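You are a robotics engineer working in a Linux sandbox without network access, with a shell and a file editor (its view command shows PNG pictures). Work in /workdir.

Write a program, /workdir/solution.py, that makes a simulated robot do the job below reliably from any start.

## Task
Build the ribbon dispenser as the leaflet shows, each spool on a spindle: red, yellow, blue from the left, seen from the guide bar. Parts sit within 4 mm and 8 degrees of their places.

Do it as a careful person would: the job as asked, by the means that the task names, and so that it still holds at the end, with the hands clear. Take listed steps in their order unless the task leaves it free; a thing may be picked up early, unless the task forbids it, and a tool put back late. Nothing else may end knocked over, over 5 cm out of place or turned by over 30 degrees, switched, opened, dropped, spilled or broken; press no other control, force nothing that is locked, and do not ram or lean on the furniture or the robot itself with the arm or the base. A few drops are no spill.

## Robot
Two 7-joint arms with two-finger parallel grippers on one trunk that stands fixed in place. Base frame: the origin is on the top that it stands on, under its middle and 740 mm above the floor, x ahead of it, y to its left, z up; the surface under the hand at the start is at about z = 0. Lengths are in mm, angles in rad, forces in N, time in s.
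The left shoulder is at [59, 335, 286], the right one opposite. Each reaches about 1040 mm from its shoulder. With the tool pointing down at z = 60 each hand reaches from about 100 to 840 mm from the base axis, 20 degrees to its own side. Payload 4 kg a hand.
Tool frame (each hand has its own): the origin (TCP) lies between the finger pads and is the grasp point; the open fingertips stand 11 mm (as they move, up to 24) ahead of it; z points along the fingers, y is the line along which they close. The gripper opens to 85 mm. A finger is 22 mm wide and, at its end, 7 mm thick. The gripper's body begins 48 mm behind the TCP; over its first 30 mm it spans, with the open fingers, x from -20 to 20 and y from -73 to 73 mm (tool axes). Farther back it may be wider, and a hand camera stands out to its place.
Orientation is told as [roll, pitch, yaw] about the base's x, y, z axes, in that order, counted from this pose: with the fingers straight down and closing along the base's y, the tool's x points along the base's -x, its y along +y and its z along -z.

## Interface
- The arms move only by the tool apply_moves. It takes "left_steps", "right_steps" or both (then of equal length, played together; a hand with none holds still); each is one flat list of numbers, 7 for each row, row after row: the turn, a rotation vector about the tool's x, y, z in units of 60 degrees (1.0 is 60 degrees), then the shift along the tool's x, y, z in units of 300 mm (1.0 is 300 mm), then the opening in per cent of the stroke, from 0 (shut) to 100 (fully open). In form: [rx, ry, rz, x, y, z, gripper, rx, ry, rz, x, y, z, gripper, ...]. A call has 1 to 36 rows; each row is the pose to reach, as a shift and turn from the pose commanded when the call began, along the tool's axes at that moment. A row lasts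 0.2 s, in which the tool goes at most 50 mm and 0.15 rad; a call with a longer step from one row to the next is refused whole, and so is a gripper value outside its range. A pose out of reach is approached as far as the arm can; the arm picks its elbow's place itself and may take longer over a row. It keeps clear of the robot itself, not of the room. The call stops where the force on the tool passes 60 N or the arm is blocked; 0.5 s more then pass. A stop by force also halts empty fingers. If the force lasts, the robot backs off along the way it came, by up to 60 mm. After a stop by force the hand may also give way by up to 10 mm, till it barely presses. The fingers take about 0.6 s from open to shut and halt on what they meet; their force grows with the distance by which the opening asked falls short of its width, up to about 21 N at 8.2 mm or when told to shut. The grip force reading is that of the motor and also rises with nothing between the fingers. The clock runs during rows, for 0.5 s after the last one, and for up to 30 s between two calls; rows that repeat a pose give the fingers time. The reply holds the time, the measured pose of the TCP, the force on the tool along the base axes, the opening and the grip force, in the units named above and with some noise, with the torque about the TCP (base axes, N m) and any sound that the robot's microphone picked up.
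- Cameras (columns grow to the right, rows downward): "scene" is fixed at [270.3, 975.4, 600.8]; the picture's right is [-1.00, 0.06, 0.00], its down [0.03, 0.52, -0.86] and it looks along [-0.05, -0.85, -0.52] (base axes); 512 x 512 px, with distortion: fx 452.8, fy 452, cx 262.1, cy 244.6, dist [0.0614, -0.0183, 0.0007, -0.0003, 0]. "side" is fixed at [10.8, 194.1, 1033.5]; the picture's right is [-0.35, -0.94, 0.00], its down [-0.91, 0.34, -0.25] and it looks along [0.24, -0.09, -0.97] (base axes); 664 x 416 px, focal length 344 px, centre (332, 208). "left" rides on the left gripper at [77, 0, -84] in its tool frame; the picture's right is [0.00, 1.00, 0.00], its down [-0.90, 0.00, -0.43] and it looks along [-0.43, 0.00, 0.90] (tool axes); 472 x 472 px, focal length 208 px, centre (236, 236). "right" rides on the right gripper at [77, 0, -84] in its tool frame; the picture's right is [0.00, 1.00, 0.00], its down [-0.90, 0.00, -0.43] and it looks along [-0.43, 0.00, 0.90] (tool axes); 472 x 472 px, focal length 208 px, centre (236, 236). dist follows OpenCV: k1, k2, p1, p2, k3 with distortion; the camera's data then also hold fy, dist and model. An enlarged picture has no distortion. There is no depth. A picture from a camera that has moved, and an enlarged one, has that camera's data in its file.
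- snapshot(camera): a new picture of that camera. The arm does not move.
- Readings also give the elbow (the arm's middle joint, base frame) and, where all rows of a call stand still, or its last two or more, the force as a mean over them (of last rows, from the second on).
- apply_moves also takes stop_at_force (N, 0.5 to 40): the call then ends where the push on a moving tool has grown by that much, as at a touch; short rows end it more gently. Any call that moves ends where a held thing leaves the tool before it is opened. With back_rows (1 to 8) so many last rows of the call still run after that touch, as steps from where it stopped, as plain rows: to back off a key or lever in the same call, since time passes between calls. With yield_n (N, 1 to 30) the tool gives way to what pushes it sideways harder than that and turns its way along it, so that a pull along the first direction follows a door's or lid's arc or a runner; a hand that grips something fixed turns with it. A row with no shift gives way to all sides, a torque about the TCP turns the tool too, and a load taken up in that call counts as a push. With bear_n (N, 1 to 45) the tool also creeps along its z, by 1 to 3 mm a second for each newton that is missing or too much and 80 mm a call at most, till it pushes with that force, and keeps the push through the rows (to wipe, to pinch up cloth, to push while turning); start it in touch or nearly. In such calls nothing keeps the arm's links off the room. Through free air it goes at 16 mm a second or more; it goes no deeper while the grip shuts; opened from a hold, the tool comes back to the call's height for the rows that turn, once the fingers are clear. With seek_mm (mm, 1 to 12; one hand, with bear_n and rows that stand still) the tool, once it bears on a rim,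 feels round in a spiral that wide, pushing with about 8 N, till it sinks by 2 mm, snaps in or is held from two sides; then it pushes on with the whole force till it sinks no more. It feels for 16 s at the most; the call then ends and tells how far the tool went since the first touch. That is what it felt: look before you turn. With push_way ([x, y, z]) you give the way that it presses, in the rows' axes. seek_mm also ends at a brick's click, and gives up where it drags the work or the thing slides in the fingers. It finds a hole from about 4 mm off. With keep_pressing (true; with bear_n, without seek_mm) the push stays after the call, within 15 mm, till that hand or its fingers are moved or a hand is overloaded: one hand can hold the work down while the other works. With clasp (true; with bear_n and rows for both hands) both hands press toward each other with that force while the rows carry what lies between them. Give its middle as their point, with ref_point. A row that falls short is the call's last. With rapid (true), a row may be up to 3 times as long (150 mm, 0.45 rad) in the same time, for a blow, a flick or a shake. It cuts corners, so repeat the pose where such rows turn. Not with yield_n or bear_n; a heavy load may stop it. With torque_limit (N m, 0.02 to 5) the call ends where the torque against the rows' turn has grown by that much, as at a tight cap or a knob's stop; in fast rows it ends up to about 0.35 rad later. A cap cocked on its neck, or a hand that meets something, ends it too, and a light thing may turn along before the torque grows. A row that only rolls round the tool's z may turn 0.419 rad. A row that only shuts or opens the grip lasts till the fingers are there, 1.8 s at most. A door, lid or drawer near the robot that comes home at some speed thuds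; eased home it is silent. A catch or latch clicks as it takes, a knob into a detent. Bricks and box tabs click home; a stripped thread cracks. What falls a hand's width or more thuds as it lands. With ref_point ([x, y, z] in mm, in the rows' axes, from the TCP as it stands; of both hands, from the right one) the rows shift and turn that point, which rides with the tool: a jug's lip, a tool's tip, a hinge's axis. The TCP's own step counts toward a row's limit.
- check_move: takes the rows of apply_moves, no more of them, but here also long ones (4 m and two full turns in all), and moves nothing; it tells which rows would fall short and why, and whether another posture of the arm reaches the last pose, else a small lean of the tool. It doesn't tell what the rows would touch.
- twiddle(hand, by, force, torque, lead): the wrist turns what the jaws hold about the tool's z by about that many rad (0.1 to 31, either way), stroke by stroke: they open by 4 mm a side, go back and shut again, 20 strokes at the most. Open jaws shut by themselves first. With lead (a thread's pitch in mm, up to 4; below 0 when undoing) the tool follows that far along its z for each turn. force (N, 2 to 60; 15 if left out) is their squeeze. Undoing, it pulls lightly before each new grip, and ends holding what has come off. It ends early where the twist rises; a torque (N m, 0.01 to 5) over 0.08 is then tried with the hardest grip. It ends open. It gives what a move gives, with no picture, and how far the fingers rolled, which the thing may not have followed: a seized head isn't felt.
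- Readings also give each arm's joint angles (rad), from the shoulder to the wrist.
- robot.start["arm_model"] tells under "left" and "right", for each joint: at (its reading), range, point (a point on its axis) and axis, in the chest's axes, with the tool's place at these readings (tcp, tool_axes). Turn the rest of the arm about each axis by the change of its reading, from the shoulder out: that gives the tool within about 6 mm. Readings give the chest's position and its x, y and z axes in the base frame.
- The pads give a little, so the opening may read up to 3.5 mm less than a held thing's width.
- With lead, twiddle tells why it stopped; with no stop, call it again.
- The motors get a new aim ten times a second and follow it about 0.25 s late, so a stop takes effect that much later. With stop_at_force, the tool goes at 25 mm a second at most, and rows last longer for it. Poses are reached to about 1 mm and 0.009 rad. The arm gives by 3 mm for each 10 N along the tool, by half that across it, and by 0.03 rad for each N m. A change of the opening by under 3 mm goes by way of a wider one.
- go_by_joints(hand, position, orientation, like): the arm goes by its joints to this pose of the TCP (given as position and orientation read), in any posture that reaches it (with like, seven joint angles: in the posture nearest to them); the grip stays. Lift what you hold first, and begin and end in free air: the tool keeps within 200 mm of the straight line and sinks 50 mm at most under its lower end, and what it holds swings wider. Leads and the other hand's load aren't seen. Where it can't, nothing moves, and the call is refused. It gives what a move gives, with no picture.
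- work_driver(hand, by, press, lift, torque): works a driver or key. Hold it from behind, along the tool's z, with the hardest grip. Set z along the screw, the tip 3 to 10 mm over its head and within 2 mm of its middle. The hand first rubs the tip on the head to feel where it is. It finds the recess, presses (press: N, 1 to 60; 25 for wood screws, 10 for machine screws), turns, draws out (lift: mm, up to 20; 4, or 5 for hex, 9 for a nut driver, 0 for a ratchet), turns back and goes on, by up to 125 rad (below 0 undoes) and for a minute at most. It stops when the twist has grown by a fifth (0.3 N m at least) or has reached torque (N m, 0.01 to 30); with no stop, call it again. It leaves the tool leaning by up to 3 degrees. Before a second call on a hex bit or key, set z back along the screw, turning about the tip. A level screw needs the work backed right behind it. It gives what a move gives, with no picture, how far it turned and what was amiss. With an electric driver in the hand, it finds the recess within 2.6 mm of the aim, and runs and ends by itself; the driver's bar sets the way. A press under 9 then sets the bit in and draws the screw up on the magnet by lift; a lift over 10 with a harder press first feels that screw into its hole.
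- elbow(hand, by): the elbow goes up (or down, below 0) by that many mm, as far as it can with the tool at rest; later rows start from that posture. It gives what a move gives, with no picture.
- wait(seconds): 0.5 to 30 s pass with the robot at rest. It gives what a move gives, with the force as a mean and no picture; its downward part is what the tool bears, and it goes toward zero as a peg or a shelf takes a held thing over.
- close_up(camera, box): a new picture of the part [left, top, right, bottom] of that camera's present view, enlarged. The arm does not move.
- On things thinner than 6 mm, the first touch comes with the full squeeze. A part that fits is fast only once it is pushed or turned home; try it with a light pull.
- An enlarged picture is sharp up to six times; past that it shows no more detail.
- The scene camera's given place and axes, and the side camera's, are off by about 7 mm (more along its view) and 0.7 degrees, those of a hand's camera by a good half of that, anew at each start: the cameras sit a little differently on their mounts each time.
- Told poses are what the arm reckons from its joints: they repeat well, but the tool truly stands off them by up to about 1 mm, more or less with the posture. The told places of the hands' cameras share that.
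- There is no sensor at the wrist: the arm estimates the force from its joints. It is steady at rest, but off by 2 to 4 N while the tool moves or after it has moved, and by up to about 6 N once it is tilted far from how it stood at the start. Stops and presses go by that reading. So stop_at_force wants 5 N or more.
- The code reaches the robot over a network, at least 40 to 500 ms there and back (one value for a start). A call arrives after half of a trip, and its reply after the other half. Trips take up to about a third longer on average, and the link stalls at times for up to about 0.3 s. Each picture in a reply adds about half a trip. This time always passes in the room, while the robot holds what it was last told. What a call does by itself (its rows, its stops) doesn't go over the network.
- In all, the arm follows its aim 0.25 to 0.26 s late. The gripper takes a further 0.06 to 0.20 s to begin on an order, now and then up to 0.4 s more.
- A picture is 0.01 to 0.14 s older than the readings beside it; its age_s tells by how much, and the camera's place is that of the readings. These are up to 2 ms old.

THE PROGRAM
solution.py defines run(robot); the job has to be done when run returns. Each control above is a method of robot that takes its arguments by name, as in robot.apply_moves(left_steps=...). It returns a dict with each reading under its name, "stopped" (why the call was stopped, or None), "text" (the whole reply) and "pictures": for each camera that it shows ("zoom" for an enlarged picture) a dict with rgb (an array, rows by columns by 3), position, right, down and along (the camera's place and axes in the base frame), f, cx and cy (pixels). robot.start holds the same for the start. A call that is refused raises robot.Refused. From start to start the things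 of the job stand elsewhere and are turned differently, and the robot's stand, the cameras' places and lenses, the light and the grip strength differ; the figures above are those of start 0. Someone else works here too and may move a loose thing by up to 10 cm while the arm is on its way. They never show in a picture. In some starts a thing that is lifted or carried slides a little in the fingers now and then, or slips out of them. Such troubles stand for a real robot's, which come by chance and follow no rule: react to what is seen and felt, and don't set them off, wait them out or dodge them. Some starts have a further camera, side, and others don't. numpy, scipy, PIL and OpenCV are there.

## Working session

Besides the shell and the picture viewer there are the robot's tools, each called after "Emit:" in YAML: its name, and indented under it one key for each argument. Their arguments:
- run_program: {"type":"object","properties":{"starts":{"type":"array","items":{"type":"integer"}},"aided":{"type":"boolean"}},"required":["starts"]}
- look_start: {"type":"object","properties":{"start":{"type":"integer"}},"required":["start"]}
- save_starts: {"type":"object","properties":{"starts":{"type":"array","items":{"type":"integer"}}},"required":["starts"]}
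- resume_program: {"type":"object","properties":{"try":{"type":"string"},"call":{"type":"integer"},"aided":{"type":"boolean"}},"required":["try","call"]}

Start 0 reads:
time_s: 0.0
left_position: [347.5, 521.9, 351.3]
left_orientation: [0.0, 0.0, 0.0]
left_contact_force: [0.0, 0.0, 0.0]
left_ft_torque: [0.0, 0.0, 0.0]
left_width: 85.1
left_grasp_force: 0.1
left_joint angles: [-0.269, 0.077, 0.356, 1.641, -0.028, 1.429, -2.515]
left_elbow: [91.0, 344.9, 705.0]
right_position: [373.5, 41.6, 317.6]
right_orientation: [0.0, 0.0, 0.001]
right_contact_force: [0.0, 0.0, 0.0]
right_ft_torque: [0.0, 0.0, 0.0]
right_width: 85.1
right_grasp_force: 0.0
right_joint angles: [0.866, 0.428, -0.003, 1.276, 0.002, 1.438, 2.274]
right_elbow: [177.0, -200.2, 668.9]
chest position: [-0.0, 0.1, 285.9]
chest axes: [[1.0, 0.0004, 0.0], [-0.0004, 1.0, 0.0], [0.0, 0.0, 1.0]]
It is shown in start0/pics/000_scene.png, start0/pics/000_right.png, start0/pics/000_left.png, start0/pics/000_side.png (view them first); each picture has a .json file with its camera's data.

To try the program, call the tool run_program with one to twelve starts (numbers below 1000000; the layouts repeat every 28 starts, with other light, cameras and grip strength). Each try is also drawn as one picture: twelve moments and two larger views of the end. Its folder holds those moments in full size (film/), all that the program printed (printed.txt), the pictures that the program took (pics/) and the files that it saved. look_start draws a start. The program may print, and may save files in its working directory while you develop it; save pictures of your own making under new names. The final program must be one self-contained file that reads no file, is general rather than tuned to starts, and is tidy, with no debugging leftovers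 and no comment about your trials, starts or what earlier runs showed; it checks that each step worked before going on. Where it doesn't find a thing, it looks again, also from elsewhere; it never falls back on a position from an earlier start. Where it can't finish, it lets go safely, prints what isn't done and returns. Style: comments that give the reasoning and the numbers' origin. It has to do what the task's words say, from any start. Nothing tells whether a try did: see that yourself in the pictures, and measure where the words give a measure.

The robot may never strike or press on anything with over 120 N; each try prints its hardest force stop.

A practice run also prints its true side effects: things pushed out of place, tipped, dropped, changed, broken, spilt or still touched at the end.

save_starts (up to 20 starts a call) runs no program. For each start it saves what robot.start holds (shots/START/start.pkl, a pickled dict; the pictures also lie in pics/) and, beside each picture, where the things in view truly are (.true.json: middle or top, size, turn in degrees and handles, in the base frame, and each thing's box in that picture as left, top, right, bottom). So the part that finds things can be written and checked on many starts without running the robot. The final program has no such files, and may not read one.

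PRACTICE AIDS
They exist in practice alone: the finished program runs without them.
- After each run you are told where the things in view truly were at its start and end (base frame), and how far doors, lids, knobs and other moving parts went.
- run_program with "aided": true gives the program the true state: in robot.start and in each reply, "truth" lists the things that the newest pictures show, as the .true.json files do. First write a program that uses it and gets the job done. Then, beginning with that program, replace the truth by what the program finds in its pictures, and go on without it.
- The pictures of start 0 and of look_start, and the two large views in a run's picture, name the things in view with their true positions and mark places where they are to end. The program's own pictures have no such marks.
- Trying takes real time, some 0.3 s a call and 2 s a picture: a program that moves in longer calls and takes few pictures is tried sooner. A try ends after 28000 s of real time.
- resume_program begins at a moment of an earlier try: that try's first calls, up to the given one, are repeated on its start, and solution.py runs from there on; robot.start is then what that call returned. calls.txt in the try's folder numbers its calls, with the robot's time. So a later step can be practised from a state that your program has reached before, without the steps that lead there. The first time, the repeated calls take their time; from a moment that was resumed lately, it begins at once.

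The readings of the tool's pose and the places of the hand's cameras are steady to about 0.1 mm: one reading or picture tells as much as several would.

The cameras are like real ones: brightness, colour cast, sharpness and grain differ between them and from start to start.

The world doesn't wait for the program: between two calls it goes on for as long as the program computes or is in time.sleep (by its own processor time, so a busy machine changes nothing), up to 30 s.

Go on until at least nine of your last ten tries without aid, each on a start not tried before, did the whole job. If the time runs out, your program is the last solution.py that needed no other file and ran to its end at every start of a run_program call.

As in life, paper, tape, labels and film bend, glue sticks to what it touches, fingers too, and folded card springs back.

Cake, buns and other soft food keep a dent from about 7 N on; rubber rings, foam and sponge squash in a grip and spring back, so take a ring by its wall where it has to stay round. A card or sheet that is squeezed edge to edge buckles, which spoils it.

```bash
cd /workdir; ls -laR . | head -50; cat start0/pics/*.json
```

```text
.:
total 16
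drwxr-xr-x  4 agent agent 4096 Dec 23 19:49 .
drwxr-xr-x 22 root  root  4096 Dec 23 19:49 ..
drwxr-xr-x  2 agent agent 4096 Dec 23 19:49 pics
drwxr-xr-x  3 agent agent 4096 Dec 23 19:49 start0

./pics:
total 8
drwxr-xr-x 2 agent agent 4096 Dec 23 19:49 .
drwxr-xr-x 4 agent agent 4096 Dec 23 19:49 ..

./start0:
total 12
drwxr-xr-x 3 agent agent 4096 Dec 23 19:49 .
drwxr-xr-x 4 agent agent 4096 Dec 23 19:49 ..
drwxr-xr-x 2 agent agent 4096 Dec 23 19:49 pics

./start0/pics:
total 1476
drwxr-xr-x 2 agent agent   4096 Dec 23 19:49 .
drwxr-xr-x 3 agent agent   4096 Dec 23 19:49 ..
-rw-r--r-- 1 agent agent    193 Jan  1  1970 000_left.json
-rw-r--r-- 1 agent agent 329052 Jan  1  1970 000_left.png
-rw-r--r-- 1 agent agent    190 Jan  1  1970 000_right.json
-rw-r--r-- 1 agent agent 302528 Jan  1  1970 000_right.png
-rw-r--r-- 1 agent agent    274 Jan  1  1970 000_scene.json
-rw-r--r-- 1 agent agent 409981 Jan  1  1970 000_scene.png
-rw-r--r-- 1 agent agent    195 Jan  1  1970 000_side.json
-rw-r--r-- 1 agent agent 434670 Jan  1  1970 000_side.png
{"position": [272.0, 521.3, 435.8], "right": [-0.0004, 1.0, -0.0004], "down": [0.9029, 0.0006, 0.4299], "along": [0.4299, -0.0001, -0.9029], "f": 207.9, "cx": 236.0, "cy": 236.0, "age_s": 0.05}{"position": [298.0, 41.4, 401.5], "right": [-0.0015, 1.0, -0.0007], "down": [0.9028, 0.0016, 0.4303], "along": [0.4303, -0.0, -0.9028], "f": 207.9, "cx": 236.0, "cy": 236.0, "age_s": 0.018}{"position": [270.3, 975.4, 600.8], "right": [-0.9983, 0.0577, 0.0], "down": [0.0298, 0.5163, -0.8559], "along": [-0.0494, -0.8544, -0.5172], "f": 452.8, "cx": 262.1, "cy": 244.6, "fy": 452.0, "dist": [0.0614, -0.0183, 0.0007, -0.0003, 0], "model": "radial", "age_s": 0.038}{"position": [10.8, 194.1, 1033.5], "right": [-0.3475, -0.9377, 0.0], "down": [-0.907, 0.3362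, -0.2535], "along": [0.2377, -0.0881, -0.9673], "f": 344.5, "cx": 332.0, "cy": 208.0, "age_s": 0.026}
```

View /workdir/start0/pics/000_scene.png

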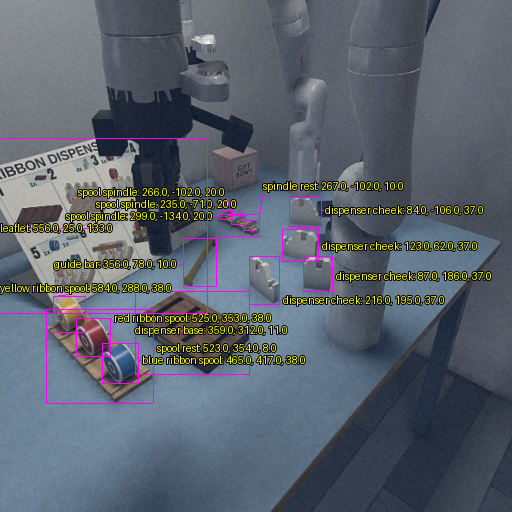

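View /workdir/start0/pics/000_right.png

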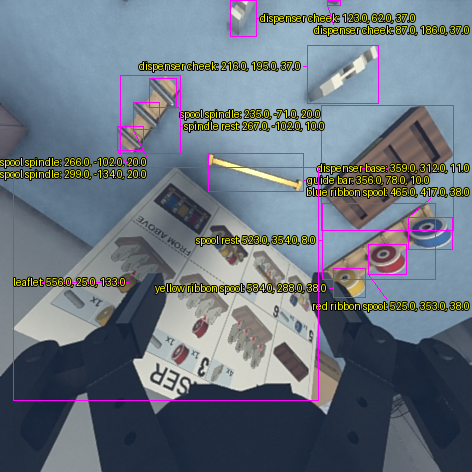

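View /workdir/start0/pics/000_left.png

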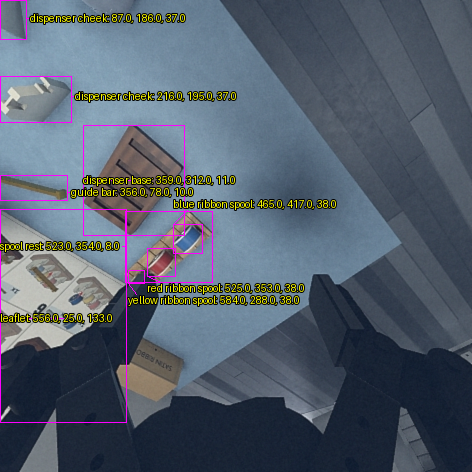

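View /workdir/start0/pics/000_side.png

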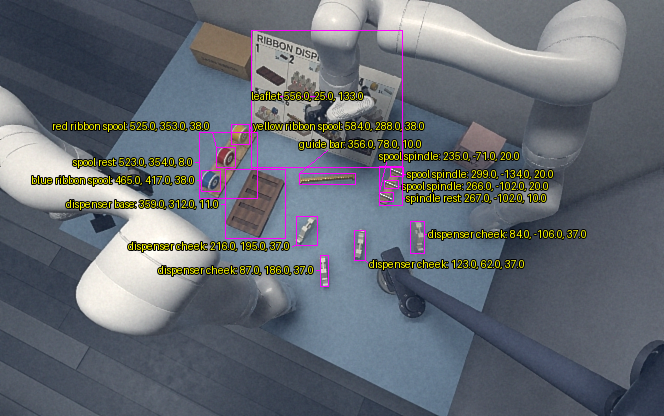

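Emit:
save_starts:
  starts: [0,1,2,3,4,5,6,7,8,9,10,11,12,13]

```text
shots/0: start.pkl, pics/000_scene.true.json, pics/000_right.true.json, pics/000_left.true.json, pics/000_side.true.json
shots/1: start.pkl, pics/000_scene.true.json, pics/000_right.true.json, pics/000_left.true.json, pics/000_side.true.json
shots/2: start.pkl, pics/000_scene.true.json, pics/000_right.true.json, pics/000_left.true.json, pics/000_side.true.json
shots/3: start.pkl, pics/000_scene.true.json, pics/000_right.true.json, pics/000_left.true.json, pics/000_side.true.json
shots/4: start.pkl, pics/000_scene.true.json, pics/000_right.true.json, pics/000_left.true.json, pics/000_side.true.json
shots/5: start.pkl, pics/000_scene.true.json, pics/000_right.true.json, pics/000_left.true.json, pics/000_side.true.json
shots/6: start.pkl, pics/000_scene.true.json, pics/000_right.true.json, pics/000_left.true.json, pics/000_side.true.json
shots/7: start.pkl, pics/000_scene.true.json, pics/000_right.true.json, pics/000_left.true.json, pics/000_side.true.json
shots/8: start.pkl, pics/000_scene.true.json, pics/000_right.true.json, pics/000_left.true.json, pics/000_side.true.json
shots/9: start.pkl, pics/000_scene.true.json, pics/000_right.true.json, pics/000_left.true.json, pics/000_side.true.json
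shots/10: start.pkl, pics/000_scene.true.json, pics/000_right.true.json, pics/000_left.true.json, pics/000_side.true.json
shots/11: start.pkl, pics/000_scene.true.json, pics/000_right.true.json, pics/000_left.true.json, pics/000_side.true.json
shots/12: start.pkl, pics/000_scene.true.json, pics/000_right.true.json, pics/000_left.true.json, pics/000_side.true.json
shots/13: start.pkl, pics/000_scene.true.json, pics/000_right.true.json, pics/000_left.true.json, pics/000_side.true.json
```

```bash
cd /workdir; ls -R shots | head -40; cat shots/0/pics/*side.true.json; nproc; free -g; python3 -c "import cv2, scipy, numpy; print(cv2.__version__, scipy.__version__, numpy.__version__)"; pip list 2>/dev/null
```

```text
shots:
0
1
10
11
12
13
2
3
4
5
6
7
8
9

shots/0:
pics
start.pkl

shots/0/pics:
000_left.json
000_left.png
000_left.true.json
000_right.json
000_right.png
000_right.true.json
000_scene.json
000_scene.png
000_scene.true.json
000_side.json
000_side.png
000_side.true.json

shots/1:
pics
start.pkl

shots/1/pics:
000_left.json
{"time_s": 0.0, "things": [{"name": "dispenser base", "centre": [359.0, 312.0, 11.0], "size": [192.0, 112.0, 22.0], "yaw": -42.0, "tilt": 0, "foot_top_z": [0.0, 22.0], "box": [225, 169, 285, 238]}, {"name": "dispenser cheek", "centre": [216.0, 195.0, 37.0], "size": [14.0, 84.0, 74.0], "yaw": -146.0, "tilt": 0, "foot_top_z": [0.0, 74.0], "box": [296, 216, 317, 245]}, {"name": "dispenser cheek", "centre": [123.0, 62.0, 37.0], "size": [14.0, 84.0, 74.0], "yaw": 58.0, "tilt": 0, "foot_top_z": [0.0, 74.0], "box": [354, 230, 365, 260]}, {"name": "dispenser cheek", "centre": [87.0, 186.0, 37.0], "size": [14.0, 84.0, 74.0], "yaw": -104.0, "tilt": 0, "foot_top_z": [0.0, 74.0], "box": [320, 255, 328, 286]}, {"name": "dispenser cheek", "centre": [84.0, -106.0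, 37.0], "size": [14.0, 84.0, 74.0], "yaw": -103.0, "tilt": 0, "foot_top_z": [0.0, 74.0], "box": [410, 221, 424, 253]}, {"name": "spool spindle", "centre": [235.0, -71.0, 20.0], "size": [12.0, 12.0, 43.0], "yaw": 135.0, "tilt": 90, "foot_top_z": [13.0, 26.0], "box": [379, 192, 393, 201]}, {"name": "red ribbon spool", "centre": [525.0, 353.0, 38.0], "size": [56.0, 56.0, 30.0], "yaw": 132.0, "tilt": 90, "foot_top_z": [8.0, 68.0], "box": [216, 147, 235, 167]}, {"name": "spool spindle", "centre": [266.0, -102.0, 20.0], "size": [12.0, 12.0, 43.0], "yaw": -44.0, "tilt": 90, "foot_top_z": [13.0, 26.0], "box": [384, 180, 398, 188]}, {"name": "yellow ribbon spool", "centre": [584.0, 288.0, 38.0], "size": [56.0, 56.0, 30.0], "yaw": 132.0, "tilt": 90, "foot_top_z": [8.0, 68.0], "box": [231, 124, 249, 144]}, {"name": "spool spindle", "centre": [299.0, -134.0, 20.0], "size": [12.0, 12.0, 43.0], "yaw": 136.0, "tilt": 90, "foot_top_z": [13.0, 26.0], "box": [390, 167, 403, 176]}, {"name": "blue ribbon spool", "centre": [465.0, 417.0, 38.0], "size": [56.0, 56.0, 30.0], "yaw": 132.0, "tilt": 90, "foot_top_z": [8.0, 68.0], "box": [201, 170, 220, 191]}, {"name": "guide bar", "centre": [356.0, 78.0, 10.0], "size": [174.0, 18.0, 20.0], "yaw": 74.0, "tilt": 0, "foot_top_z": [0.0, 20.0], "box": [299, 173, 355, 184]}, {"name": "leaflet", "centre": [556.0, 25.0, 133.0], "size": [420.0, 193.0, 265.0], "yaw": -131.0, "tilt": 0, "foot_top_z": [0.0, 265.0], "box": [251, 30, 402, 167]}, {"name": "spindle rest", "centre": [267.0, -102.0, 10.0], "size": [26.0, 130.0, 19.0], "yaw": -135.0, "tilt": 0, "foot_top_z": [0.0, 19.0], "box": [379, 166, 402, 205]}, {"name": "spool rest", "centre": [523.0, 354.0, 8.0], "size": [70.0, 240.0, 15.0], "yaw": -138.0, "tilt": 0, "foot_top_z": [0.0, 15.0], "box": [199, 132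, 257, 198]}]}2
               total        used        free      shared  buff/cache   available
Mem:               3           0           3           0           0           3
Swap:              0           0           0
4.12.0 1.16.1 2.3.5
```

Emit:
save_starts:
  starts: [14,15,16,17,18,19,20,21,22,23,24,25,26,27]

```text
shots/14: start.pkl, pics/000_scene.true.json, pics/000_right.true.json, pics/000_left.true.json, pics/000_side.true.json
shots/15: start.pkl, pics/000_scene.true.json, pics/000_right.true.json, pics/000_left.true.json, pics/000_side.true.json
shots/16: start.pkl, pics/000_scene.true.json, pics/000_right.true.json, pics/000_left.true.json, pics/000_side.true.json
shots/17: start.pkl, pics/000_scene.true.json, pics/000_right.true.json, pics/000_left.true.json, pics/000_side.true.json
shots/18: start.pkl, pics/000_scene.true.json, pics/000_right.true.json, pics/000_left.true.json, pics/000_side.true.json
shots/19: start.pkl, pics/000_scene.true.json, pics/000_right.true.json, pics/000_left.true.json, pics/000_side.true.json
shots/20: start.pkl, pics/000_scene.true.json, pics/000_right.true.json, pics/000_left.true.json, pics/000_side.true.json
shots/21: start.pkl, pics/000_scene.true.json, pics/000_right.true.json, pics/000_left.true.json, pics/000_side.true.json
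shots/22: start.pkl, pics/000_scene.true.json, pics/000_right.true.json, pics/000_left.true.json, pics/000_side.true.json
shots/23: start.pkl, pics/000_scene.true.json, pics/000_right.true.json, pics/000_left.true.json, pics/000_side.true.json
shots/24: start.pkl, pics/000_scene.true.json, pics/000_right.true.json, pics/000_left.true.json, pics/000_side.true.json
shots/25: start.pkl, pics/000_scene.true.json, pics/000_right.true.json, pics/000_left.true.json, pics/000_side.true.json
shots/26: start.pkl, pics/000_scene.true.json, pics/000_right.true.json, pics/000_left.true.json, pics/000_side.true.json
shots/27: start.pkl, pics/000_scene.true.json, pics/000_right.true.json, pics/000_left.true.json, pics/000_side.true.json
```

```bash
cd /workdir; cat > /tmp/a.py <<'E'
import pickle, json, glob
import numpy as np
s=pickle.load(open('shots/0/start.pkl','rb'))
for k,v in s.items():
    if k=='pictures':
        for c,p in v.items(): print(c,{a:(b if a!='rgb' else b.shape) for a,b in p.items()})
    else: print(k,v)
E
python3 /tmp/a.py; which gcc g++ cc; python3 -c "import matplotlib"; python3 -c "import mujoco"; python3 --version
```

```text
stopped None
text time_s: 0.0
left_position: [347.5, 521.9, 351.3]
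left_orientation: [0.0, 0.0, 0.0]
left_contact_force: [0.0, 0.0, 0.0]
left_ft_torque: [0.0, 0.0, 0.0]
left_width: 85.1
left_grasp_force: 0.1
left_joint angles: [-0.269, 0.077, 0.356, 1.641, -0.028, 1.429, -2.515]
left_elbow: [91.0, 344.9, 705.0]
right_position: [373.5, 41.6, 317.6]
right_orientation: [0.0, 0.0, 0.001]
right_contact_force: [0.0, 0.0, 0.0]
right_ft_torque: [0.0, 0.0, 0.0]
right_width: 85.1
right_grasp_force: 0.0
right_joint angles: [0.866, 0.428, -0.003, 1.276, 0.002, 1.438, 2.274]
right_elbow: [177.0, -200.2, 668.9]
chest position: [-0.0, 0.1, 285.9]
chest axes: [[1.0, 0.0004, 0.0], [-0.0004, 1.0, 0.0], [0.0, 0.0, 1.0]]
time_s 0.0
left_position [347.5, 521.9, 351.3]
left_orientation [0.0, 0.0, 0.0]
left_contact_force [0.0, 0.0, 0.0]
left_ft_torque [0.0, 0.0, 0.0]
left_width 85.1
left_grasp_force 0.1
left_joint angles [-0.269, 0.077, 0.356, 1.641, -0.028, 1.429, -2.515]
left_elbow [91.0, 344.9, 705.0]
right_position [373.5, 41.6, 317.6]
right_orientation [0.0, 0.0, 0.001]
right_contact_force [0.0, 0.0, 0.0]
right_ft_torque [0.0, 0.0, 0.0]
right_width 85.1
right_grasp_force 0.0
right_joint angles [0.866, 0.428, -0.003, 1.276, 0.002, 1.438, 2.274]
right_elbow [177.0, -200.2, 668.9]
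chest position [-0.0, 0.1, 285.9]
chest axes [[1.0, 0.0004, 0.0], [-0.0004, 1.0, 0.0], [0.0, 0.0, 1.0]]
scene {'position': array([270.3, 975.4, 600.8]), 'right': array([-0.9983,  0.0577,  0.    ]), 'down': array([ 0.0298,  0.5163, -0.8559]), 'along': array([-0.0494, -0.8544, -0.5172]), 'f': 452.8, 'cx': 262.1, 'cy': 244.6, 'fy': 452.0, 'dist': array([ 0.0614, -0.0183,  0.0007, -0.0003,  0.    ]), 'model': 'radial', 'age_s': 0.038, 'rgb': (512, 512, 3)}
right {'position': array([298. ,  41.4, 401.5]), 'right': array([-1.5e-03,  1.0e+00, -7.0e-04]), 'down': array([0.9028, 0.0016, 0.4303]), 'along': array([ 0.4303, -0.    , -0.9028]), 'f': 207.9, 'cx': 236.0, 'cy': 236.0, 'age_s': 0.018, 'rgb': (472, 472, 3)}
left {'position': array([272. , 521.3, 435.8]), 'right': array([-4.e-04,  1.e+00, -4.e-04]), 'down': array([9.029e-01, 6.000e-04, 4.299e-01]), 'along': array([ 4.299e-01, -1.000e-04, -9.029e-01]), 'f': 207.9, 'cx': 236.0, 'cy': 236.0, 'age_s': 0.05, 'rgb': (472, 472, 3)}
side {'position': array([  10.8,  194.1, 1033.5]), 'right': array([-0.3475, -0.9377,  0.    ]), 'down': array([-0.907 ,  0.3362, -0.2535]), 'along': array([ 0.2377, -0.0881, -0.9673]), 'f': 344.5, 'cx': 332.0, 'cy': 208.0, 'age_s': 0.026, 'rgb': (416, 664, 3)}
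arm_model {'left': {'at': [-0.26808, 0.07627, 0.35657, 1.64043, -0.02723, 1.4296, -2.5145], 'range': [[-3.05433, 3.05433], [-2.19911, 2.19911], [-3.05433, 3.05433], [0.03491, 2.53073], [-3.05433, 3.05433], [-2.04204, 2.04204], [-3.05433, 3.05433]], 'point': [[60.0, 330.0, -128.3], [58.6, 335.2, 0.0], [72.4, 345.6, 209.8], [91.6, 344.7, 419.4], [262.3, 460.6, 389.9], [347.3, 522.1, 375.0], [347.5, 521.9, 207.5]], 'axis': [[0.0, 0.0, -1.0], [-0.2649, 0.9643, 0.0], [0.0735, 0.0202, 0.9971], [-0.5839, 0.8114, 0.0266], [0.8014, 0.5813, -0.1407], [-0.5872, 0.8095, -0.0004], [0.0002, -0.0003, -1.0]], 'slides': [False, False, False, False, False, False, False], 'tcp': [347.5, 521.8, 65.5], 'tool_axes': [[-1.0, -0.0004, -0.0002], [-0.0004, 1.0, -0.0003], [0.0002, -0.0003, -1.0]]}, 'right': {'at': [0.86586, 0.42778, -0.00262, 1.27496, 0.00209, 1.43885, 2.27416], 'range': [[-3.05433, 3.05433], [-2.19911, 2.19911], [-3.05433, 3.05433], [0.03491, 2.53073], [-3.05433, 3.05433], [-2.04204, 2.04204], [-3.05433, 3.05433]], 'point': [[60.0, -330.0, -128.3], [64.1, -333.5, 0.0], [125.5, -271.1, 191.5], [177.2, -200.6, 382.9], [305.8, -38.7, 355.5], [373.5, 41.6, 341.5], [373.5, 41.6, 174.1]], 'axis': [[0.0, 0.0, 1.0], [-0.7617, 0.648, 0.0], [-0.2688, -0.3159, -0.9099], [-0.7633, 0.6461, 0.0011], [-0.6404, -0.7567, 0.1315], [-0.7634, 0.6459, -0.001], [-0.0008, 0.0006, 1.0]], 'slides': [False, False, False, False, False, False, False], 'tcp': [373.6, 41.5, 32.0], 'tool_axes': [[-1.0, -0.0012, -0.0008], [-0.0012, 1.0, -0.0006], [0.0008, -0.0006, -1.0]]}}
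Python 3.13.15which: no gcc in (/usr/local/sbin:/usr/local/bin:/usr/sbin:/usr/bin:/sbin:/bin)
which: no g++ in (/usr/local/sbin:/usr/local/bin:/usr/sbin:/usr/bin:/sbin:/bin)
which: no cc in (/usr/local/sbin:/usr/local/bin:/usr/sbin:/usr/bin:/sbin:/bin)
Traceback (most recent call last):
  File "<string>", line 1, in <module>
    import matplotlib
ModuleNotFoundError: No module named 'matplotlib'
```

```bash
cd /workdir; cat > /tmp/a.py <<'E'
import pickle, json, glob
import numpy as np
for i in range(28):
    s=pickle.load(open(f'shots/{i}/start.pkl','rb'))
    th={}
    for f in glob.glob(f'shots/{i}/pics/*.true.json'):
        for t in json.load(open(f))['things']:
            th[(t['name'],tuple(t['centre']))]=t
    print('==',i,list(s['pictures']),s['left_position'],s['right_position'],s['chest position'], s['pictures']['scene']['position'])
    for k in sorted(th):
        t=th[k]; print('   ',t['name'],t['centre'],t['size'],t['yaw'],t['tilt'],t['foot_top_z'])
E
python3 /tmp/a.py > /tmp/all.txt; grep == /tmp/all.txt; head -85 /tmp/all.txt
```

```text
== 0 ['scene', 'right', 'left', 'side'] [347.5, 521.9, 351.3] [373.5, 41.6, 317.6] [-0.0, 0.1, 285.9] [270.3 975.4 600.8]
== 1 ['scene', 'right', 'left', 'side'] [423.2, 463.0, 267.9] [371.6, 60.8, 221.0] [0.0, -0.1, 285.8] [-233.  -329.9  635.4]
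== 2 ['scene', 'right', 'left', 'side'] [540.2, -58.2, 319.7] [378.8, -470.8, 335.1] [0.1, 0.0, 285.9] [ 569.6 -913.8  612.4]
== 3 ['scene', 'right', 'left', 'side'] [401.6, 224.7, 335.6] [437.8, -140.9, 280.6] [0.0, -0.1, 285.8] [-334.9  310.8  656. ]
== 4 ['scene', 'right', 'left', 'side'] [388.4, 549.6, 320.0] [373.6, 41.7, 305.6] [0.1, -0.1, 285.8] [-114.9 -289.4  869.7]
== 5 ['scene', 'right', 'left', 'side'] [435.1, 613.5, 307.5] [373.6, 40.2, 310.6] [0.1, -0.0, 285.8] [-507.3  -82.5  628.1]
== 6 ['scene', 'right', 'left', 'side'] [404.5, 219.4, 287.3] [433.3, -153.3, 306.2] [0.0, -0.1, 285.7] [-162.1  489.2  835.1]
== 7 ['scene', 'right', 'left', 'side'] [457.1, 50.1, 273.6] [484.4, -349.1, 270.0] [0.1, 0.1, 285.9] [-89.9 367.  839.8]
== 8 ['scene', 'right', 'left', 'side'] [500.4, 211.2, 245.2] [439.8, -134.6, 319.5] [0.1, 0.0, 285.7] [1060.4   86.4  645. ]
== 9 ['scene', 'right', 'left', 'side'] [427.4, 458.4, 303.0] [375.1, 28.0, 315.5] [0.1, 0.1, 285.6] [ 214.1 -540.1  566.9]
== 10 ['scene', 'right', 'left', 'side'] [415.6, 469.6, 276.2] [375.6, 18.0, 347.6] [-0.0, -0.1, 285.7] [-130.  -327.2  753.3]
== 11 ['scene', 'right', 'left', 'side'] [441.2, 488.2, 279.2] [375.4, 12.2, 289.2] [-0.1, 0.0, 285.7] [-373.2 -311.5  627.6]
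== 12 ['scene', 'right', 'left', 'side'] [505.9, 362.8, 252.4] [436.8, -142.0, 308.2] [0.2, -0.0, 285.8] [ 270.1 -593.5  829. ]
== 13 ['scene', 'right', 'left', 'side'] [458.1, 447.1, 346.3] [375.3, -18.1, 270.8] [0.1, 0.2, 285.8] [-223.3 -438.1  676.6]
== 14 ['scene', 'right', 'left', 'side'] [410.3, 474.4, 310.2] [369.1, 73.5, 325.3] [0.1, 0.1, 286.0] [-112.1 -253.7  820.3]
== 15 ['scene', 'right', 'left', 'side'] [468.1, 588.1, 254.9] [376.0, 9.1, 287.7] [0.2, 0.1, 285.9] [779.6 638.1 757.9]
== 16 ['scene', 'right', 'left', 'side'] [369.3, -71.0, 351.2] [398.8, -610.2, 246.7] [-0.1, -0.0, 285.7] [ 793.2 -787.   670.9]
== 17 ['scene', 'right', 'left', 'side'] [513.5, 561.1, 272.9] [375.9, 10.8, 294.2] [-0.1, -0.1, 285.9] [-379.8 -141.5  646.2]
== 18 ['scene', 'right', 'left', 'side'] [435.8, 147.3, 349.2] [425.8, -173.1, 314.1] [-0.1, -0.2, 285.6] [230.4 604.4 675.3]
== 19 ['scene', 'right', 'left', 'side'] [446.8, 431.2, 331.4] [375.7, -13.0, 342.2] [-0.1, 0.1, 285.9] [ 426.7 -622.4  614.4]
== 20 ['scene', 'right', 'left', 'side'] [436.5, 611.8, 256.9] [372.0, 56.1, 303.9] [0.0, 0.1, 285.8] [ -92.7 -371.8  847.1]
== 21 ['scene', 'right', 'left', 'side'] [424.6, 450.6, 283.1] [374.5, 35.2, 324.3] [-0.2, 0.1, 285.8] [-206.3 -322.2  726.6]
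== 22 ['scene', 'right', 'left', 'side'] [498.8, 215.9, 279.7] [430.5, -161.2, 279.6] [-0.2, 0.0, 285.7] [-120.3  411.6  843.8]
== 23 ['scene', 'right', 'left', 'side'] [367.7, 508.1, 322.5] [375.0, 30.6, 245.0] [-0.1, -0.0, 285.7] [-268.5 -224.4  725.8]
== 24 ['scene', 'right', 'left', 'side'] [409.1, 211.3, 314.4] [418.5, -191.3, 320.2] [0.2, -0.1, 285.8] [-761.3 1228.9 1577.2]
== 25 ['scene', 'right', 'left', 'side'] [388.2, 245.6, 316.4] [443.8, -119.1, 327.7] [-0.1, -0.0, 285.8] [-187.7  337.1  848.1]
== 26 ['scene', 'right', 'left', 'side'] [451.9, 577.1, 254.6] [372.9, 52.0, 281.7] [0.0, 0.0, 285.7] [-446.6  -80.2  601.2]
== 27 ['scene', 'right', 'left', 'side'] [548.4, 418.6, 244.1] [451.8, -85.5, 252.9] [-0.0, 0.1, 285.8] [984.9 407.1 631.5]
== 0 ['scene', 'right', 'left', 'side'] [347.5, 521.9, 351.3] [373.5, 41.6, 317.6] [-0.0, 0.1, 285.9] [270.3 975.4 600.8]
    blue ribbon spool [465.0, 417.0, 38.0] [56.0, 56.0, 30.0] 132.0 90 [8.0, 68.0]
    dispenser base [359.0, 312.0, 11.0] [192.0, 112.0, 22.0] -42.0 0 [0.0, 22.0]
    dispenser cheek [84.0, -106.0, 37.0] [14.0, 84.0, 74.0] -103.0 0 [0.0, 74.0]
    dispenser cheek [87.0, 186.0, 37.0] [14.0, 84.0, 74.0] -104.0 0 [0.0, 74.0]
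    dispenser cheek [123.0, 62.0, 37.0] [14.0, 84.0, 74.0] 58.0 0 [0.0, 74.0]
    dispenser cheek [216.0, 195.0, 37.0] [14.0, 84.0, 74.0] -146.0 0 [0.0, 74.0]
    guide bar [356.0, 78.0, 10.0] [174.0, 18.0, 20.0] 74.0 0 [0.0, 20.0]
    leaflet [556.0, 25.0, 133.0] [420.0, 193.0, 265.0] -131.0 0 [0.0, 265.0]
    red ribbon spool [525.0, 353.0, 38.0] [56.0, 56.0, 30.0] 132.0 90 [8.0, 68.0]
    spindle rest [267.0, -102.0, 10.0] [26.0, 130.0, 19.0] -135.0 0 [0.0, 19.0]
    spool rest [523.0, 354.0, 8.0] [70.0, 240.0, 15.0] -138.0 0 [0.0, 15.0]
    spool spindle [235.0, -71.0, 20.0] [12.0, 12.0, 43.0] 135.0 90 [13.0, 26.0]
    spool spindle [266.0, -102.0, 20.0] [12.0, 12.0, 43.0] -44.0 90 [13.0, 26.0]
    spool spindle [299.0, -134.0, 20.0] [12.0, 12.0, 43.0] 136.0 90 [13.0, 26.0]
    yellow ribbon spool [584.0, 288.0, 38.0] [56.0, 56.0, 30.0] 132.0 90 [8.0, 68.0]
== 1 ['scene', 'right', 'left', 'side'] [423.2, 463.0, 267.9] [371.6, 60.8, 221.0] [0.0, -0.1, 285.8] [-233.  -329.9  635.4]
    blue ribbon spool [216.0, 467.0, 38.0] [56.0, 56.0, 30.0] -175.0 90 [8.0, 68.0]
    dispenser base [256.0, 277.0, 11.0] [192.0, 112.0, 22.0] 116.0 0 [0.0, 22.0]
    dispenser cheek [96.0, -51.0, 37.0] [14.0, 84.0, 74.0] 66.0 0 [0.0, 74.0]
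    dispenser cheek [124.0, 48.0, 37.0] [14.0, 84.0, 74.0] -96.0 0 [0.0, 74.0]
    dispenser cheek [138.0, -119.0, 37.0] [14.0, 84.0, 74.0] -111.0 0 [0.0, 74.0]
    dispenser cheek [248.0, -74.0, 37.0] [14.0, 84.0, 74.0] -88.0 0 [0.0, 74.0]
    guide bar [424.0, 282.0, 10.0] [174.0, 18.0, 20.0] -92.0 0 [0.0, 20.0]
    leaflet [578.0, 255.0, 133.0] [420.0, 193.0, 265.0] -91.0 0 [0.0, 265.0]
    red ribbon spool [304.0, 474.0, 38.0] [56.0, 56.0, 30.0] -175.0 90 [8.0, 68.0]
    ribbon carton [610.0, 650.0, 40.0] [200.0, 110.0, 80.0] -87.0 0 [0.0, 80.0]
    spindle rest [388.0, -50.0, 10.0] [26.0, 130.0, 19.0] -75.0 0 [0.0, 19.0]
    spool rest [302.0, 474.0, 8.0] [70.0, 240.0, 15.0] -85.0 0 [0.0, 15.0]
    spool spindle [345.0, -62.0, 20.0] [12.0, 12.0, 43.0] -165.0 90 [13.0, 26.0]
    spool spindle [387.0, -50.0, 20.0] [12.0, 12.0, 43.0] 16.0 90 [13.0, 26.0]
    spool spindle [432.0, -39.0, 20.0] [12.0, 12.0, 43.0] -164.0 90 [13.0, 26.0]
    yellow ribbon spool [392.0, 482.0, 38.0] [56.0, 56.0, 30.0] -175.0 90 [8.0, 68.0]
== 2 ['scene', 'right', 'left', 'side'] [540.2, -58.2, 319.7] [378.8, -470.8, 335.1] [0.1, 0.0, 285.9] [ 569.6 -913.8  612.4]
    blue ribbon spool [38.0, -114.0, 38.0] [56.0, 56.0, 30.0] -131.0 90 [8.0, 68.0]
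    dispenser base [191.0, -174.0, 11.0] [192.0, 112.0, 22.0] 17.0 0 [0.0, 22.0]
    dispenser cheek [350.0, -380.0, 37.0] [14.0, 84.0, 74.0] -46.0 0 [0.0, 74.0]
    dispenser cheek [399.0, -399.0, 37.0] [14.0, 84.0, 74.0] 147.0 0 [0.0, 74.0]
    dispenser cheek [516.0, -448.0, 37.0] [14.0, 84.0, 74.0] -27.0 0 [0.0, 74.0]
    dispenser cheek [568.0, -338.0, 37.0] [14.0, 84.0, 74.0] -69.0 0 [0.0, 74.0]
    guide bar [435.0, -164.0, 10.0] [174.0, 18.0, 20.0] 46.0 0 [0.0, 20.0]
    leaflet [558.0, 58.0, 133.0] [420.0, 193.0, 265.0] -43.0 0 [0.0, 265.0]
    red ribbon spool [96.0, -48.0, 38.0] [56.0, 56.0, 30.0] -131.0 90 [8.0, 68.0]
    spindle rest [518.0, -222.0, 10.0] [26.0, 130.0, 19.0] -79.0 0 [0.0, 19.0]
    spool spindle [474.0, -230.0, 20.0] [12.0, 12.0, 43.0] -169.0 90 [13.0, 26.0]
    spool spindle [517.0, -222.0, 20.0] [12.0, 12.0, 43.0] 12.0 90 [13.0, 26.0]
    spool spindle [563.0, -213.0, 20.0] [12.0, 12.0, 43.0] -168.0 90 [13.0, 26.0]
    yellow ribbon spool [154.0, 18.0, 38.0] [56.0, 56.0, 30.0] -131.0 90 [8.0, 68.0]
== 3 ['scene', 'right', 'left', 'side'] [401.6, 224.7, 335.6] [437.8, -140.9, 280.6] [0.0, -0.1, 285.8] [-334.9  310.8  656. ]
    blue ribbon spool [514.0, 140.0, 38.0] [56.0, 56.0, 30.0] 116.0 90 [8.0, 68.0]
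    dispenser base [316.0, 54.0, 11.0] [192.0, 112.0, 22.0] 166.0 0 [0.0, 22.0]
    dispenser cheek [27.0, 152.0, 37.0] [14.0, 84.0, 74.0] 174.0 0 [0.0, 74.0]
    dispenser cheek [90.0, 38.0, 37.0] [14.0, 84.0, 74.0] 155.0 0 [0.0, 74.0]
    dispenser cheek [101.0, 147.0, 37.0] [14.0, 84.0, 74.0] -36.0 0 [0.0, 74.0]
    dispenser cheek [172.0, 15.0, 37.0] [14.0, 84.0, 74.0] -162.0 0 [0.0, 74.0]
    guide bar [343.0, -142.0, 10.0] [174.0, 18.0, 20.0] -27.0 0 [0.0, 20.0]
    leaflet [450.0, -334.0, 133.0] [420.0, 193.0, 265.0] -177.0 0 [0.0, 265.0]
    red ribbon spool [553.0, 61.0, 38.0] [56.0, 56.0, 30.0] 116.0 90 [8.0, 68.0]
    spindle rest [185.0, -113.0, 10.0] [26.0, 130.0, 19.0] -161.0 0 [0.0, 19.0]
    spool rest [552.0, 63.0, 8.0] [70.0, 240.0, 15.0] -154.0 0 [0.0, 15.0]
    spool spindle [170.0, -71.0, 20.0] [12.0, 12.0, 43.0] 109.0 90 [13.0, 26.0]
    spool spindle [185.0, -113.0, 20.0] [12.0, 12.0, 43.0] -70.0 90 [13.0, 26.0]
    spool spindle [200.0, -156.0, 20.0] [12.0, 12.0, 43.0] 110.0 90 [13.0, 26.0]
    yellow ribbon spool [591.0, -18.0, 38.0] [56.0, 56.0, 30.0] 116.0 90 [8.0, 68.0]
== 4 ['scene', 'right', 'left', 'side'] [388.4, 549.6, 320.0] [373.6, 41.7, 305.6] [0.1, -0.1, 285.8] [-114.9 -289.4  869.7]
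    blue ribbon spool [164.0, 415.0, 38.0] [56.0, 56.0, 30.0] 167.0 90 [8.0, 68.0]
    dispenser base [237.0, 245.0, 11.0] [192.0, 112.0, 22.0] -173.0 0 [0.0, 22.0]
    dispenser cheek [122.0, -217.0, 37.0] [14.0, 84.0, 74.0] -83.0 0 [0.0, 74.0]
    dispenser cheek [146.0, -92.0, 37.0] [14.0, 84.0, 74.0] 114.0 0 [0.0, 74.0]
    dispenser cheek [214.0, -36.0, 37.0] [14.0, 84.0, 74.0] -101.0 0 [0.0, 74.0]
    dispenser cheek [281.0, -133.0, 37.0] [14.0, 84.0, 74.0] -75.0 0 [0.0, 74.0]
    guide bar [392.0, 97.0, 10.0] [174.0, 18.0, 20.0] -101.0 0 [0.0, 20.0]
    leaflet [557.0, 234.0, 133.0] [420.0, 193.0, 265.0] -91.0 0 [0.0, 265.0]
    red ribbon spool [250.0, 395.0, 38.0] [56.0, 56.0, 30.0] 167.0 90 [8.0, 68.0]
    ribbon carton [660.0, 600.0, 40.0] [200.0, 110.0, 80.0] -87.0 0 [0.0, 80.0]
    spindle rest [281.0, 26.0, 10.0] [26.0, 130.0, 19.0] -79.0 0 [0.0, 19.0]
    spool rest [247.0, 396.0, 8.0] [70.0, 240.0, 15.0] -103.0 0 [0.0, 15.0]
    spool spindle [238.0, 17.0, 20.0] [12.0, 12.0, 43.0] -169.0 90 [13.0, 26.0]
    spool spindle [281.0, 26.0, 20.0] [12.0, 12.0, 43.0] 12.0 90 [13.0, 26.0]
    spool spindle [326.0, 35.0, 20.0] [12.0, 12.0, 43.0] -168.0 90 [13.0, 26.0]
    yellow ribbon spool [335.0, 376.0, 38.0] [56.0, 56.0, 30.0] 167.0 90 [8.0, 68.0]
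== 5 ['scene', 'right', 'left', 'side'] [435.1, 613.5, 307.5] [373.6, 40.2, 310.6] [0.1, -0.0, 285.8] [-507.3  -82.5  628.1]
    blue ribbon spool [351.0, 358.0, 38.0] [56.0, 56.0, 30.0] 156.0 90 [8.0, 68.0]
    dispenser base [181.0, 239.0, 11.0] [192.0, 112.0, 22.0] -132.0 0 [0.0, 22.0]
    dispenser cheek [18.0, -155.0, 37.0] [14.0, 84.0, 74.0] -117.0 0 [0.0, 74.0]
```

```bash
cd /workdir; cat > /tmp/m.py <<'E'
import cv2, numpy as np
for name,rng in (('a',range(0,12)),('b',range(12,28))):
    ims=[cv2.resize(cv2.imread(f'shots/{i}/pics/000_side.png'),(498,312),interpolation=cv2.INTER_AREA) for i in rng]
    for im,i in zip(ims,rng): cv2.putText(im,str(i),(5,25),0,0.9,(0,255,255),2)
    rows=[np.hstack(ims[k:k+4]) for k in range(0,len(ims),4)]
    cv2.imwrite(f'/tmp/side_{name}.png',np.vstack(rows))
E
python3 /tmp/m.py
mkdir -p dev; cat > dev/lib.py <<'E'
import numpy as np, cv2, pickle
from scipy.spatial.transform import Rotation as Rot
R0=np.diag([-1.,1.,-1.])
def pose(rep,h):
    return np.array(rep[h+'_position'],float), Rot.from_euler('xyz',rep[h+'_orientation']).as_matrix()@R0
def Rz(a): return Rot.from_euler('z',a).as_matrix()
def Ry(a): return Rot.from_euler('y',a).as_matrix()
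def Rx(a): return Rot.from_euler('x',a).as_matrix()
class Bot:
    def __init__(s,robot):
        s.r=robot; s.rep=robot.start
        s.cmd={h:pose(s.rep,h) for h in('left','right')}
        s.g={h:100. for h in s.cmd}
    def move(s,h,p,R,g=None,v=45,w=0.14,hold=0,**kw):
        if g is None: g=s.g[h]
        p=np.array(p,float)
        while True:
            p0,Ra=s.cmd[h]
            d=Ra.T@(p-p0); rv=Rot.from_matrix(Ra.T@R).as_rotvec()
            n=max(1,int(np.ceil(max(np.linalg.norm(d)/v,np.linalg.norm(rv)/w))))
            m=min(n,36-hold)
            rows=[]
            for i in list(range(1,m+1))+[m]*hold:
                rows+=list(rv*i/n/(np.pi/3))+list(d*i/n/300)+[g]
            s.rep=s.r.apply_moves(**{h+'_steps':[float(x) for x in rows]},**kw)
            s.g[h]=g
            s.cmd[h]=(p0+Ra@d*m/n, Ra@Rot.from_rotvec(rv*m/n).as_matrix())
            pm,Rm=pose(s.rep,h)
            if s.rep['stopped'] or np.linalg.norm(pm-s.cmd[h][0])>5:
                print('STOP',s.rep['text']); s.cmd[h]=(pm,Rm); return s.rep
            if m==n: return s.rep
CAM=np.array([77,0,-84.]); ALONG=np.array([-0.43,0,0.903])
def look_pose(target,dist,yaw,tilt):
    # tilt: angle of the view from straight down, toward heading yaw
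    R=Rz(yaw)@Ry(-(tilt-np.arcsin(0.43)))@R0
    return np.array(target)-R@ALONG*dist-R@CAM, R
E
cat dev/lib.py > solution.py; cat >> solution.py <<'E'
def run(robot):
    b=Bot(robot)
    p,R=look_pose([556,25,140],330,np.radians(-41),np.radians(55))
    print(p)
    r=b.move('right',p,R)
    print(r['text']); print(r.keys(), r['pictures'].keys())
    r=robot.snapshot(camera='right'); print(r['text'])
    for box in ([76,76,396,396],[80,120,240,280],[230,120,390,280],[80,220,240,380],[230,220,390,380]):
        r=robot.close_up(camera='right',box=box); print(r['text'], {k:(v if k!='rgb' else v.shape) for k,v in r['pictures']['zoom'].items()})
E
```

```text
(no output)
```

Emit:
run_program:
  starts: [0]

```text
start 0: the program ran to its end; ended at 3 s after 7 calls; force stops 0; side effects: none; picture: runs/003_start0/film.png
truly, at the start (base frame, mm): dispenser base middle [359.0, 312.0, 11.0], turned -42.0 degrees; dispenser cheek middle [216.0, 195.0, 37.0], turned -146.0 degrees; dispenser cheek middle [123.0, 62.0, 37.0], turned 58.0 degrees; dispenser cheek middle [87.0, 186.0, 37.0], turned -104.0 degrees; dispenser cheek middle [84.0, -106.0, 37.0], turned -103.0 degrees; spool spindle middle [235.0, -71.0, 20.0], turned 135.0 degrees; red ribbon spool middle [525.0, 353.0, 38.0], turned 132.0 degrees; spool spindle middle [266.0, -102.0, 20.0], turned -44.0 degrees; yellow ribbon spool middle [584.0, 288.0, 38.0], turned 132.0 degrees; spool spindle middle [299.0, -134.0, 20.0], turned 136.0 degrees; blue ribbon spool middle [465.0, 417.0, 38.0], turned 132.0 degrees; guide bar middle [356.0, 78.0, 10.0], turned 74.0 degrees; leaflet middle [556.0, 25.0, 133.0], turned -131.0 degrees; spindle rest middle [267.0, -102.0, 10.0], turned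 -135.0 degrees; spool rest middle [523.0, 354.0, 8.0], turned -138.0 degrees
truly, at the end (base frame, mm): dispenser base middle [359.0, 312.0, 11.0], turned -42.0 degrees; dispenser cheek middle [216.0, 195.0, 37.0], turned -146.0 degrees; dispenser cheek middle [123.0, 62.0, 37.0], turned 58.0 degrees; dispenser cheek middle [87.0, 186.0, 37.0], turned -104.0 degrees; dispenser cheek middle [84.0, -106.0, 37.0], turned -103.0 degrees; spool spindle middle [235.0, -71.0, 20.0], turned 135.0 degrees; red ribbon spool middle [525.0, 353.0, 38.0], turned 132.0 degrees; spool spindle middle [266.0, -102.0, 20.0], turned -44.0 degrees; yellow ribbon spool middle [584.0, 288.0, 38.0], turned 132.0 degrees; spool spindle middle [299.0, -134.0, 20.0], turned 136.0 degrees; blue ribbon spool middle [465.0, 417.0, 38.0], turned 132.0 degrees; guide bar middle [356.0, 78.0, 10.0], turned 74.0 degrees; leaflet middle [556.0, 25.0, 133.0], turned -131.0 degrees; spool rest middle [523.0, 354.0, 8.0], turned -138.0 degrees; spindle rest middle [267.0, -102.0, 10.0], turned -135.0 degrees
-0.026, 1.429, -2.515]
left_elbow: [91.0, 344.9, 705.0]
right_position: [433.7, 131.4, 294.7]
right_orientation: [0.0, -0.516, -0.719]
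right_contact_force: [-1.6, 0.1, 1.2]
right_ft_torque: [0.09, -0.03, 0.19]
right_width: 85.1
right_grasp_force: 0.0
right_joint angles: [1.234, 0.812, 0.267, 0.806, 0.316, 1.641, 1.389]
right_elbow: [165.9, -43.0, 574.0]
right joints allow a turn about the tool's z of: [4.887, -1.745]
chest position: [-0.0, 0.1, 285.9]
chest axes: [[1.0, 0.0, 0.0], [0.0, 1.0, 0.0], [0.0, 0.0, 1.0]]
dict_keys(['stopped', 'text', 'time_s', 'left_position', 'left_orientation', 'left_contact_force', 'left_ft_torque', 'left_width', 'left_grasp_force', 'left_joint angles', 'left_elbow', 'right_position', 'right_orientation', 'right_contact_force', 'right_ft_torque', 'right_width', 'right_grasp_force', 'right_joint angles', 'right_elbow', "right joints allow a turn about the tool's z of", 'chest position', 'chest axes', 'pictures']) dict_keys([])
taken
1.48 times; it has an f, cx and cy of its own {'position': array([353.1, 202.6, 329.1]), 'right': array([ 6.578e-01,  7.532e-01, -5.000e-04]), 'down': array([ 0.4316, -0.3764,  0.8197]), 'along': array([ 0.6172, -0.5395, -0.5727]), 'f': 306.7, 'cx': 236.0, 'cy': 236.0, 'age_s': 0.038, 'rgb': (472, 472, 3)}
2.95 times; it has an f, cx and cy of its own {'position': array([353.1, 202.5, 329.6]), 'right': array([6.571e-01, 7.538e-01, 3.000e-04]), 'down': array([ 0.4319, -0.3768,  0.8194]), 'along': array([ 0.6179, -0.5383, -0.5732]), 'f': 613.4, 'cx': 460.2, 'cy': 342.2, 'age_s': 0.045, 'rgb': (472, 472, 3)}
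2.95 times; it has an f, cx and cy of its own {'position': array([353.1, 202.4, 329.5]), 'right': array([6.569e-01, 7.540e-01, 1.000e-04]), 'down': array([ 0.4322, -0.3767,  0.8194]), 'along': array([ 0.6179, -0.5381, -0.5734]), 'f': 613.4, 'cx': 17.7, 'cy': 342.2, 'age_s': 0.029, 'rgb': (472, 472, 3)}
2.95 times; it has an f, cx and cy of its own {'position': array([353.1, 202.4, 329.6]), 'right': array([6.568e-01, 7.541e-01, 1.000e-04]), 'down': array([ 0.4323, -0.3767,  0.8193]), 'along': array([ 0.6179, -0.538 , -0.5735]), 'f': 613.4, 'cx': 460.2, 'cy': 47.2, 'age_s': 0.037, 'rgb': (472, 472, 3)}
2.95 times; it has an f, cx and cy of its own {'position': array([353.1, 202.3, 329.6]), 'right': array([6.568e-01, 7.541e-01, 1.000e-04]), 'down': array([ 0.4324, -0.3767,  0.8192]), 'along': array([ 0.6179, -0.5379, -0.5736]), 'f': 613.4, 'cx': 17.7, 'cy': 47.2, 'age_s': 0.034, 'rgb': (472, 472, 3)}
```

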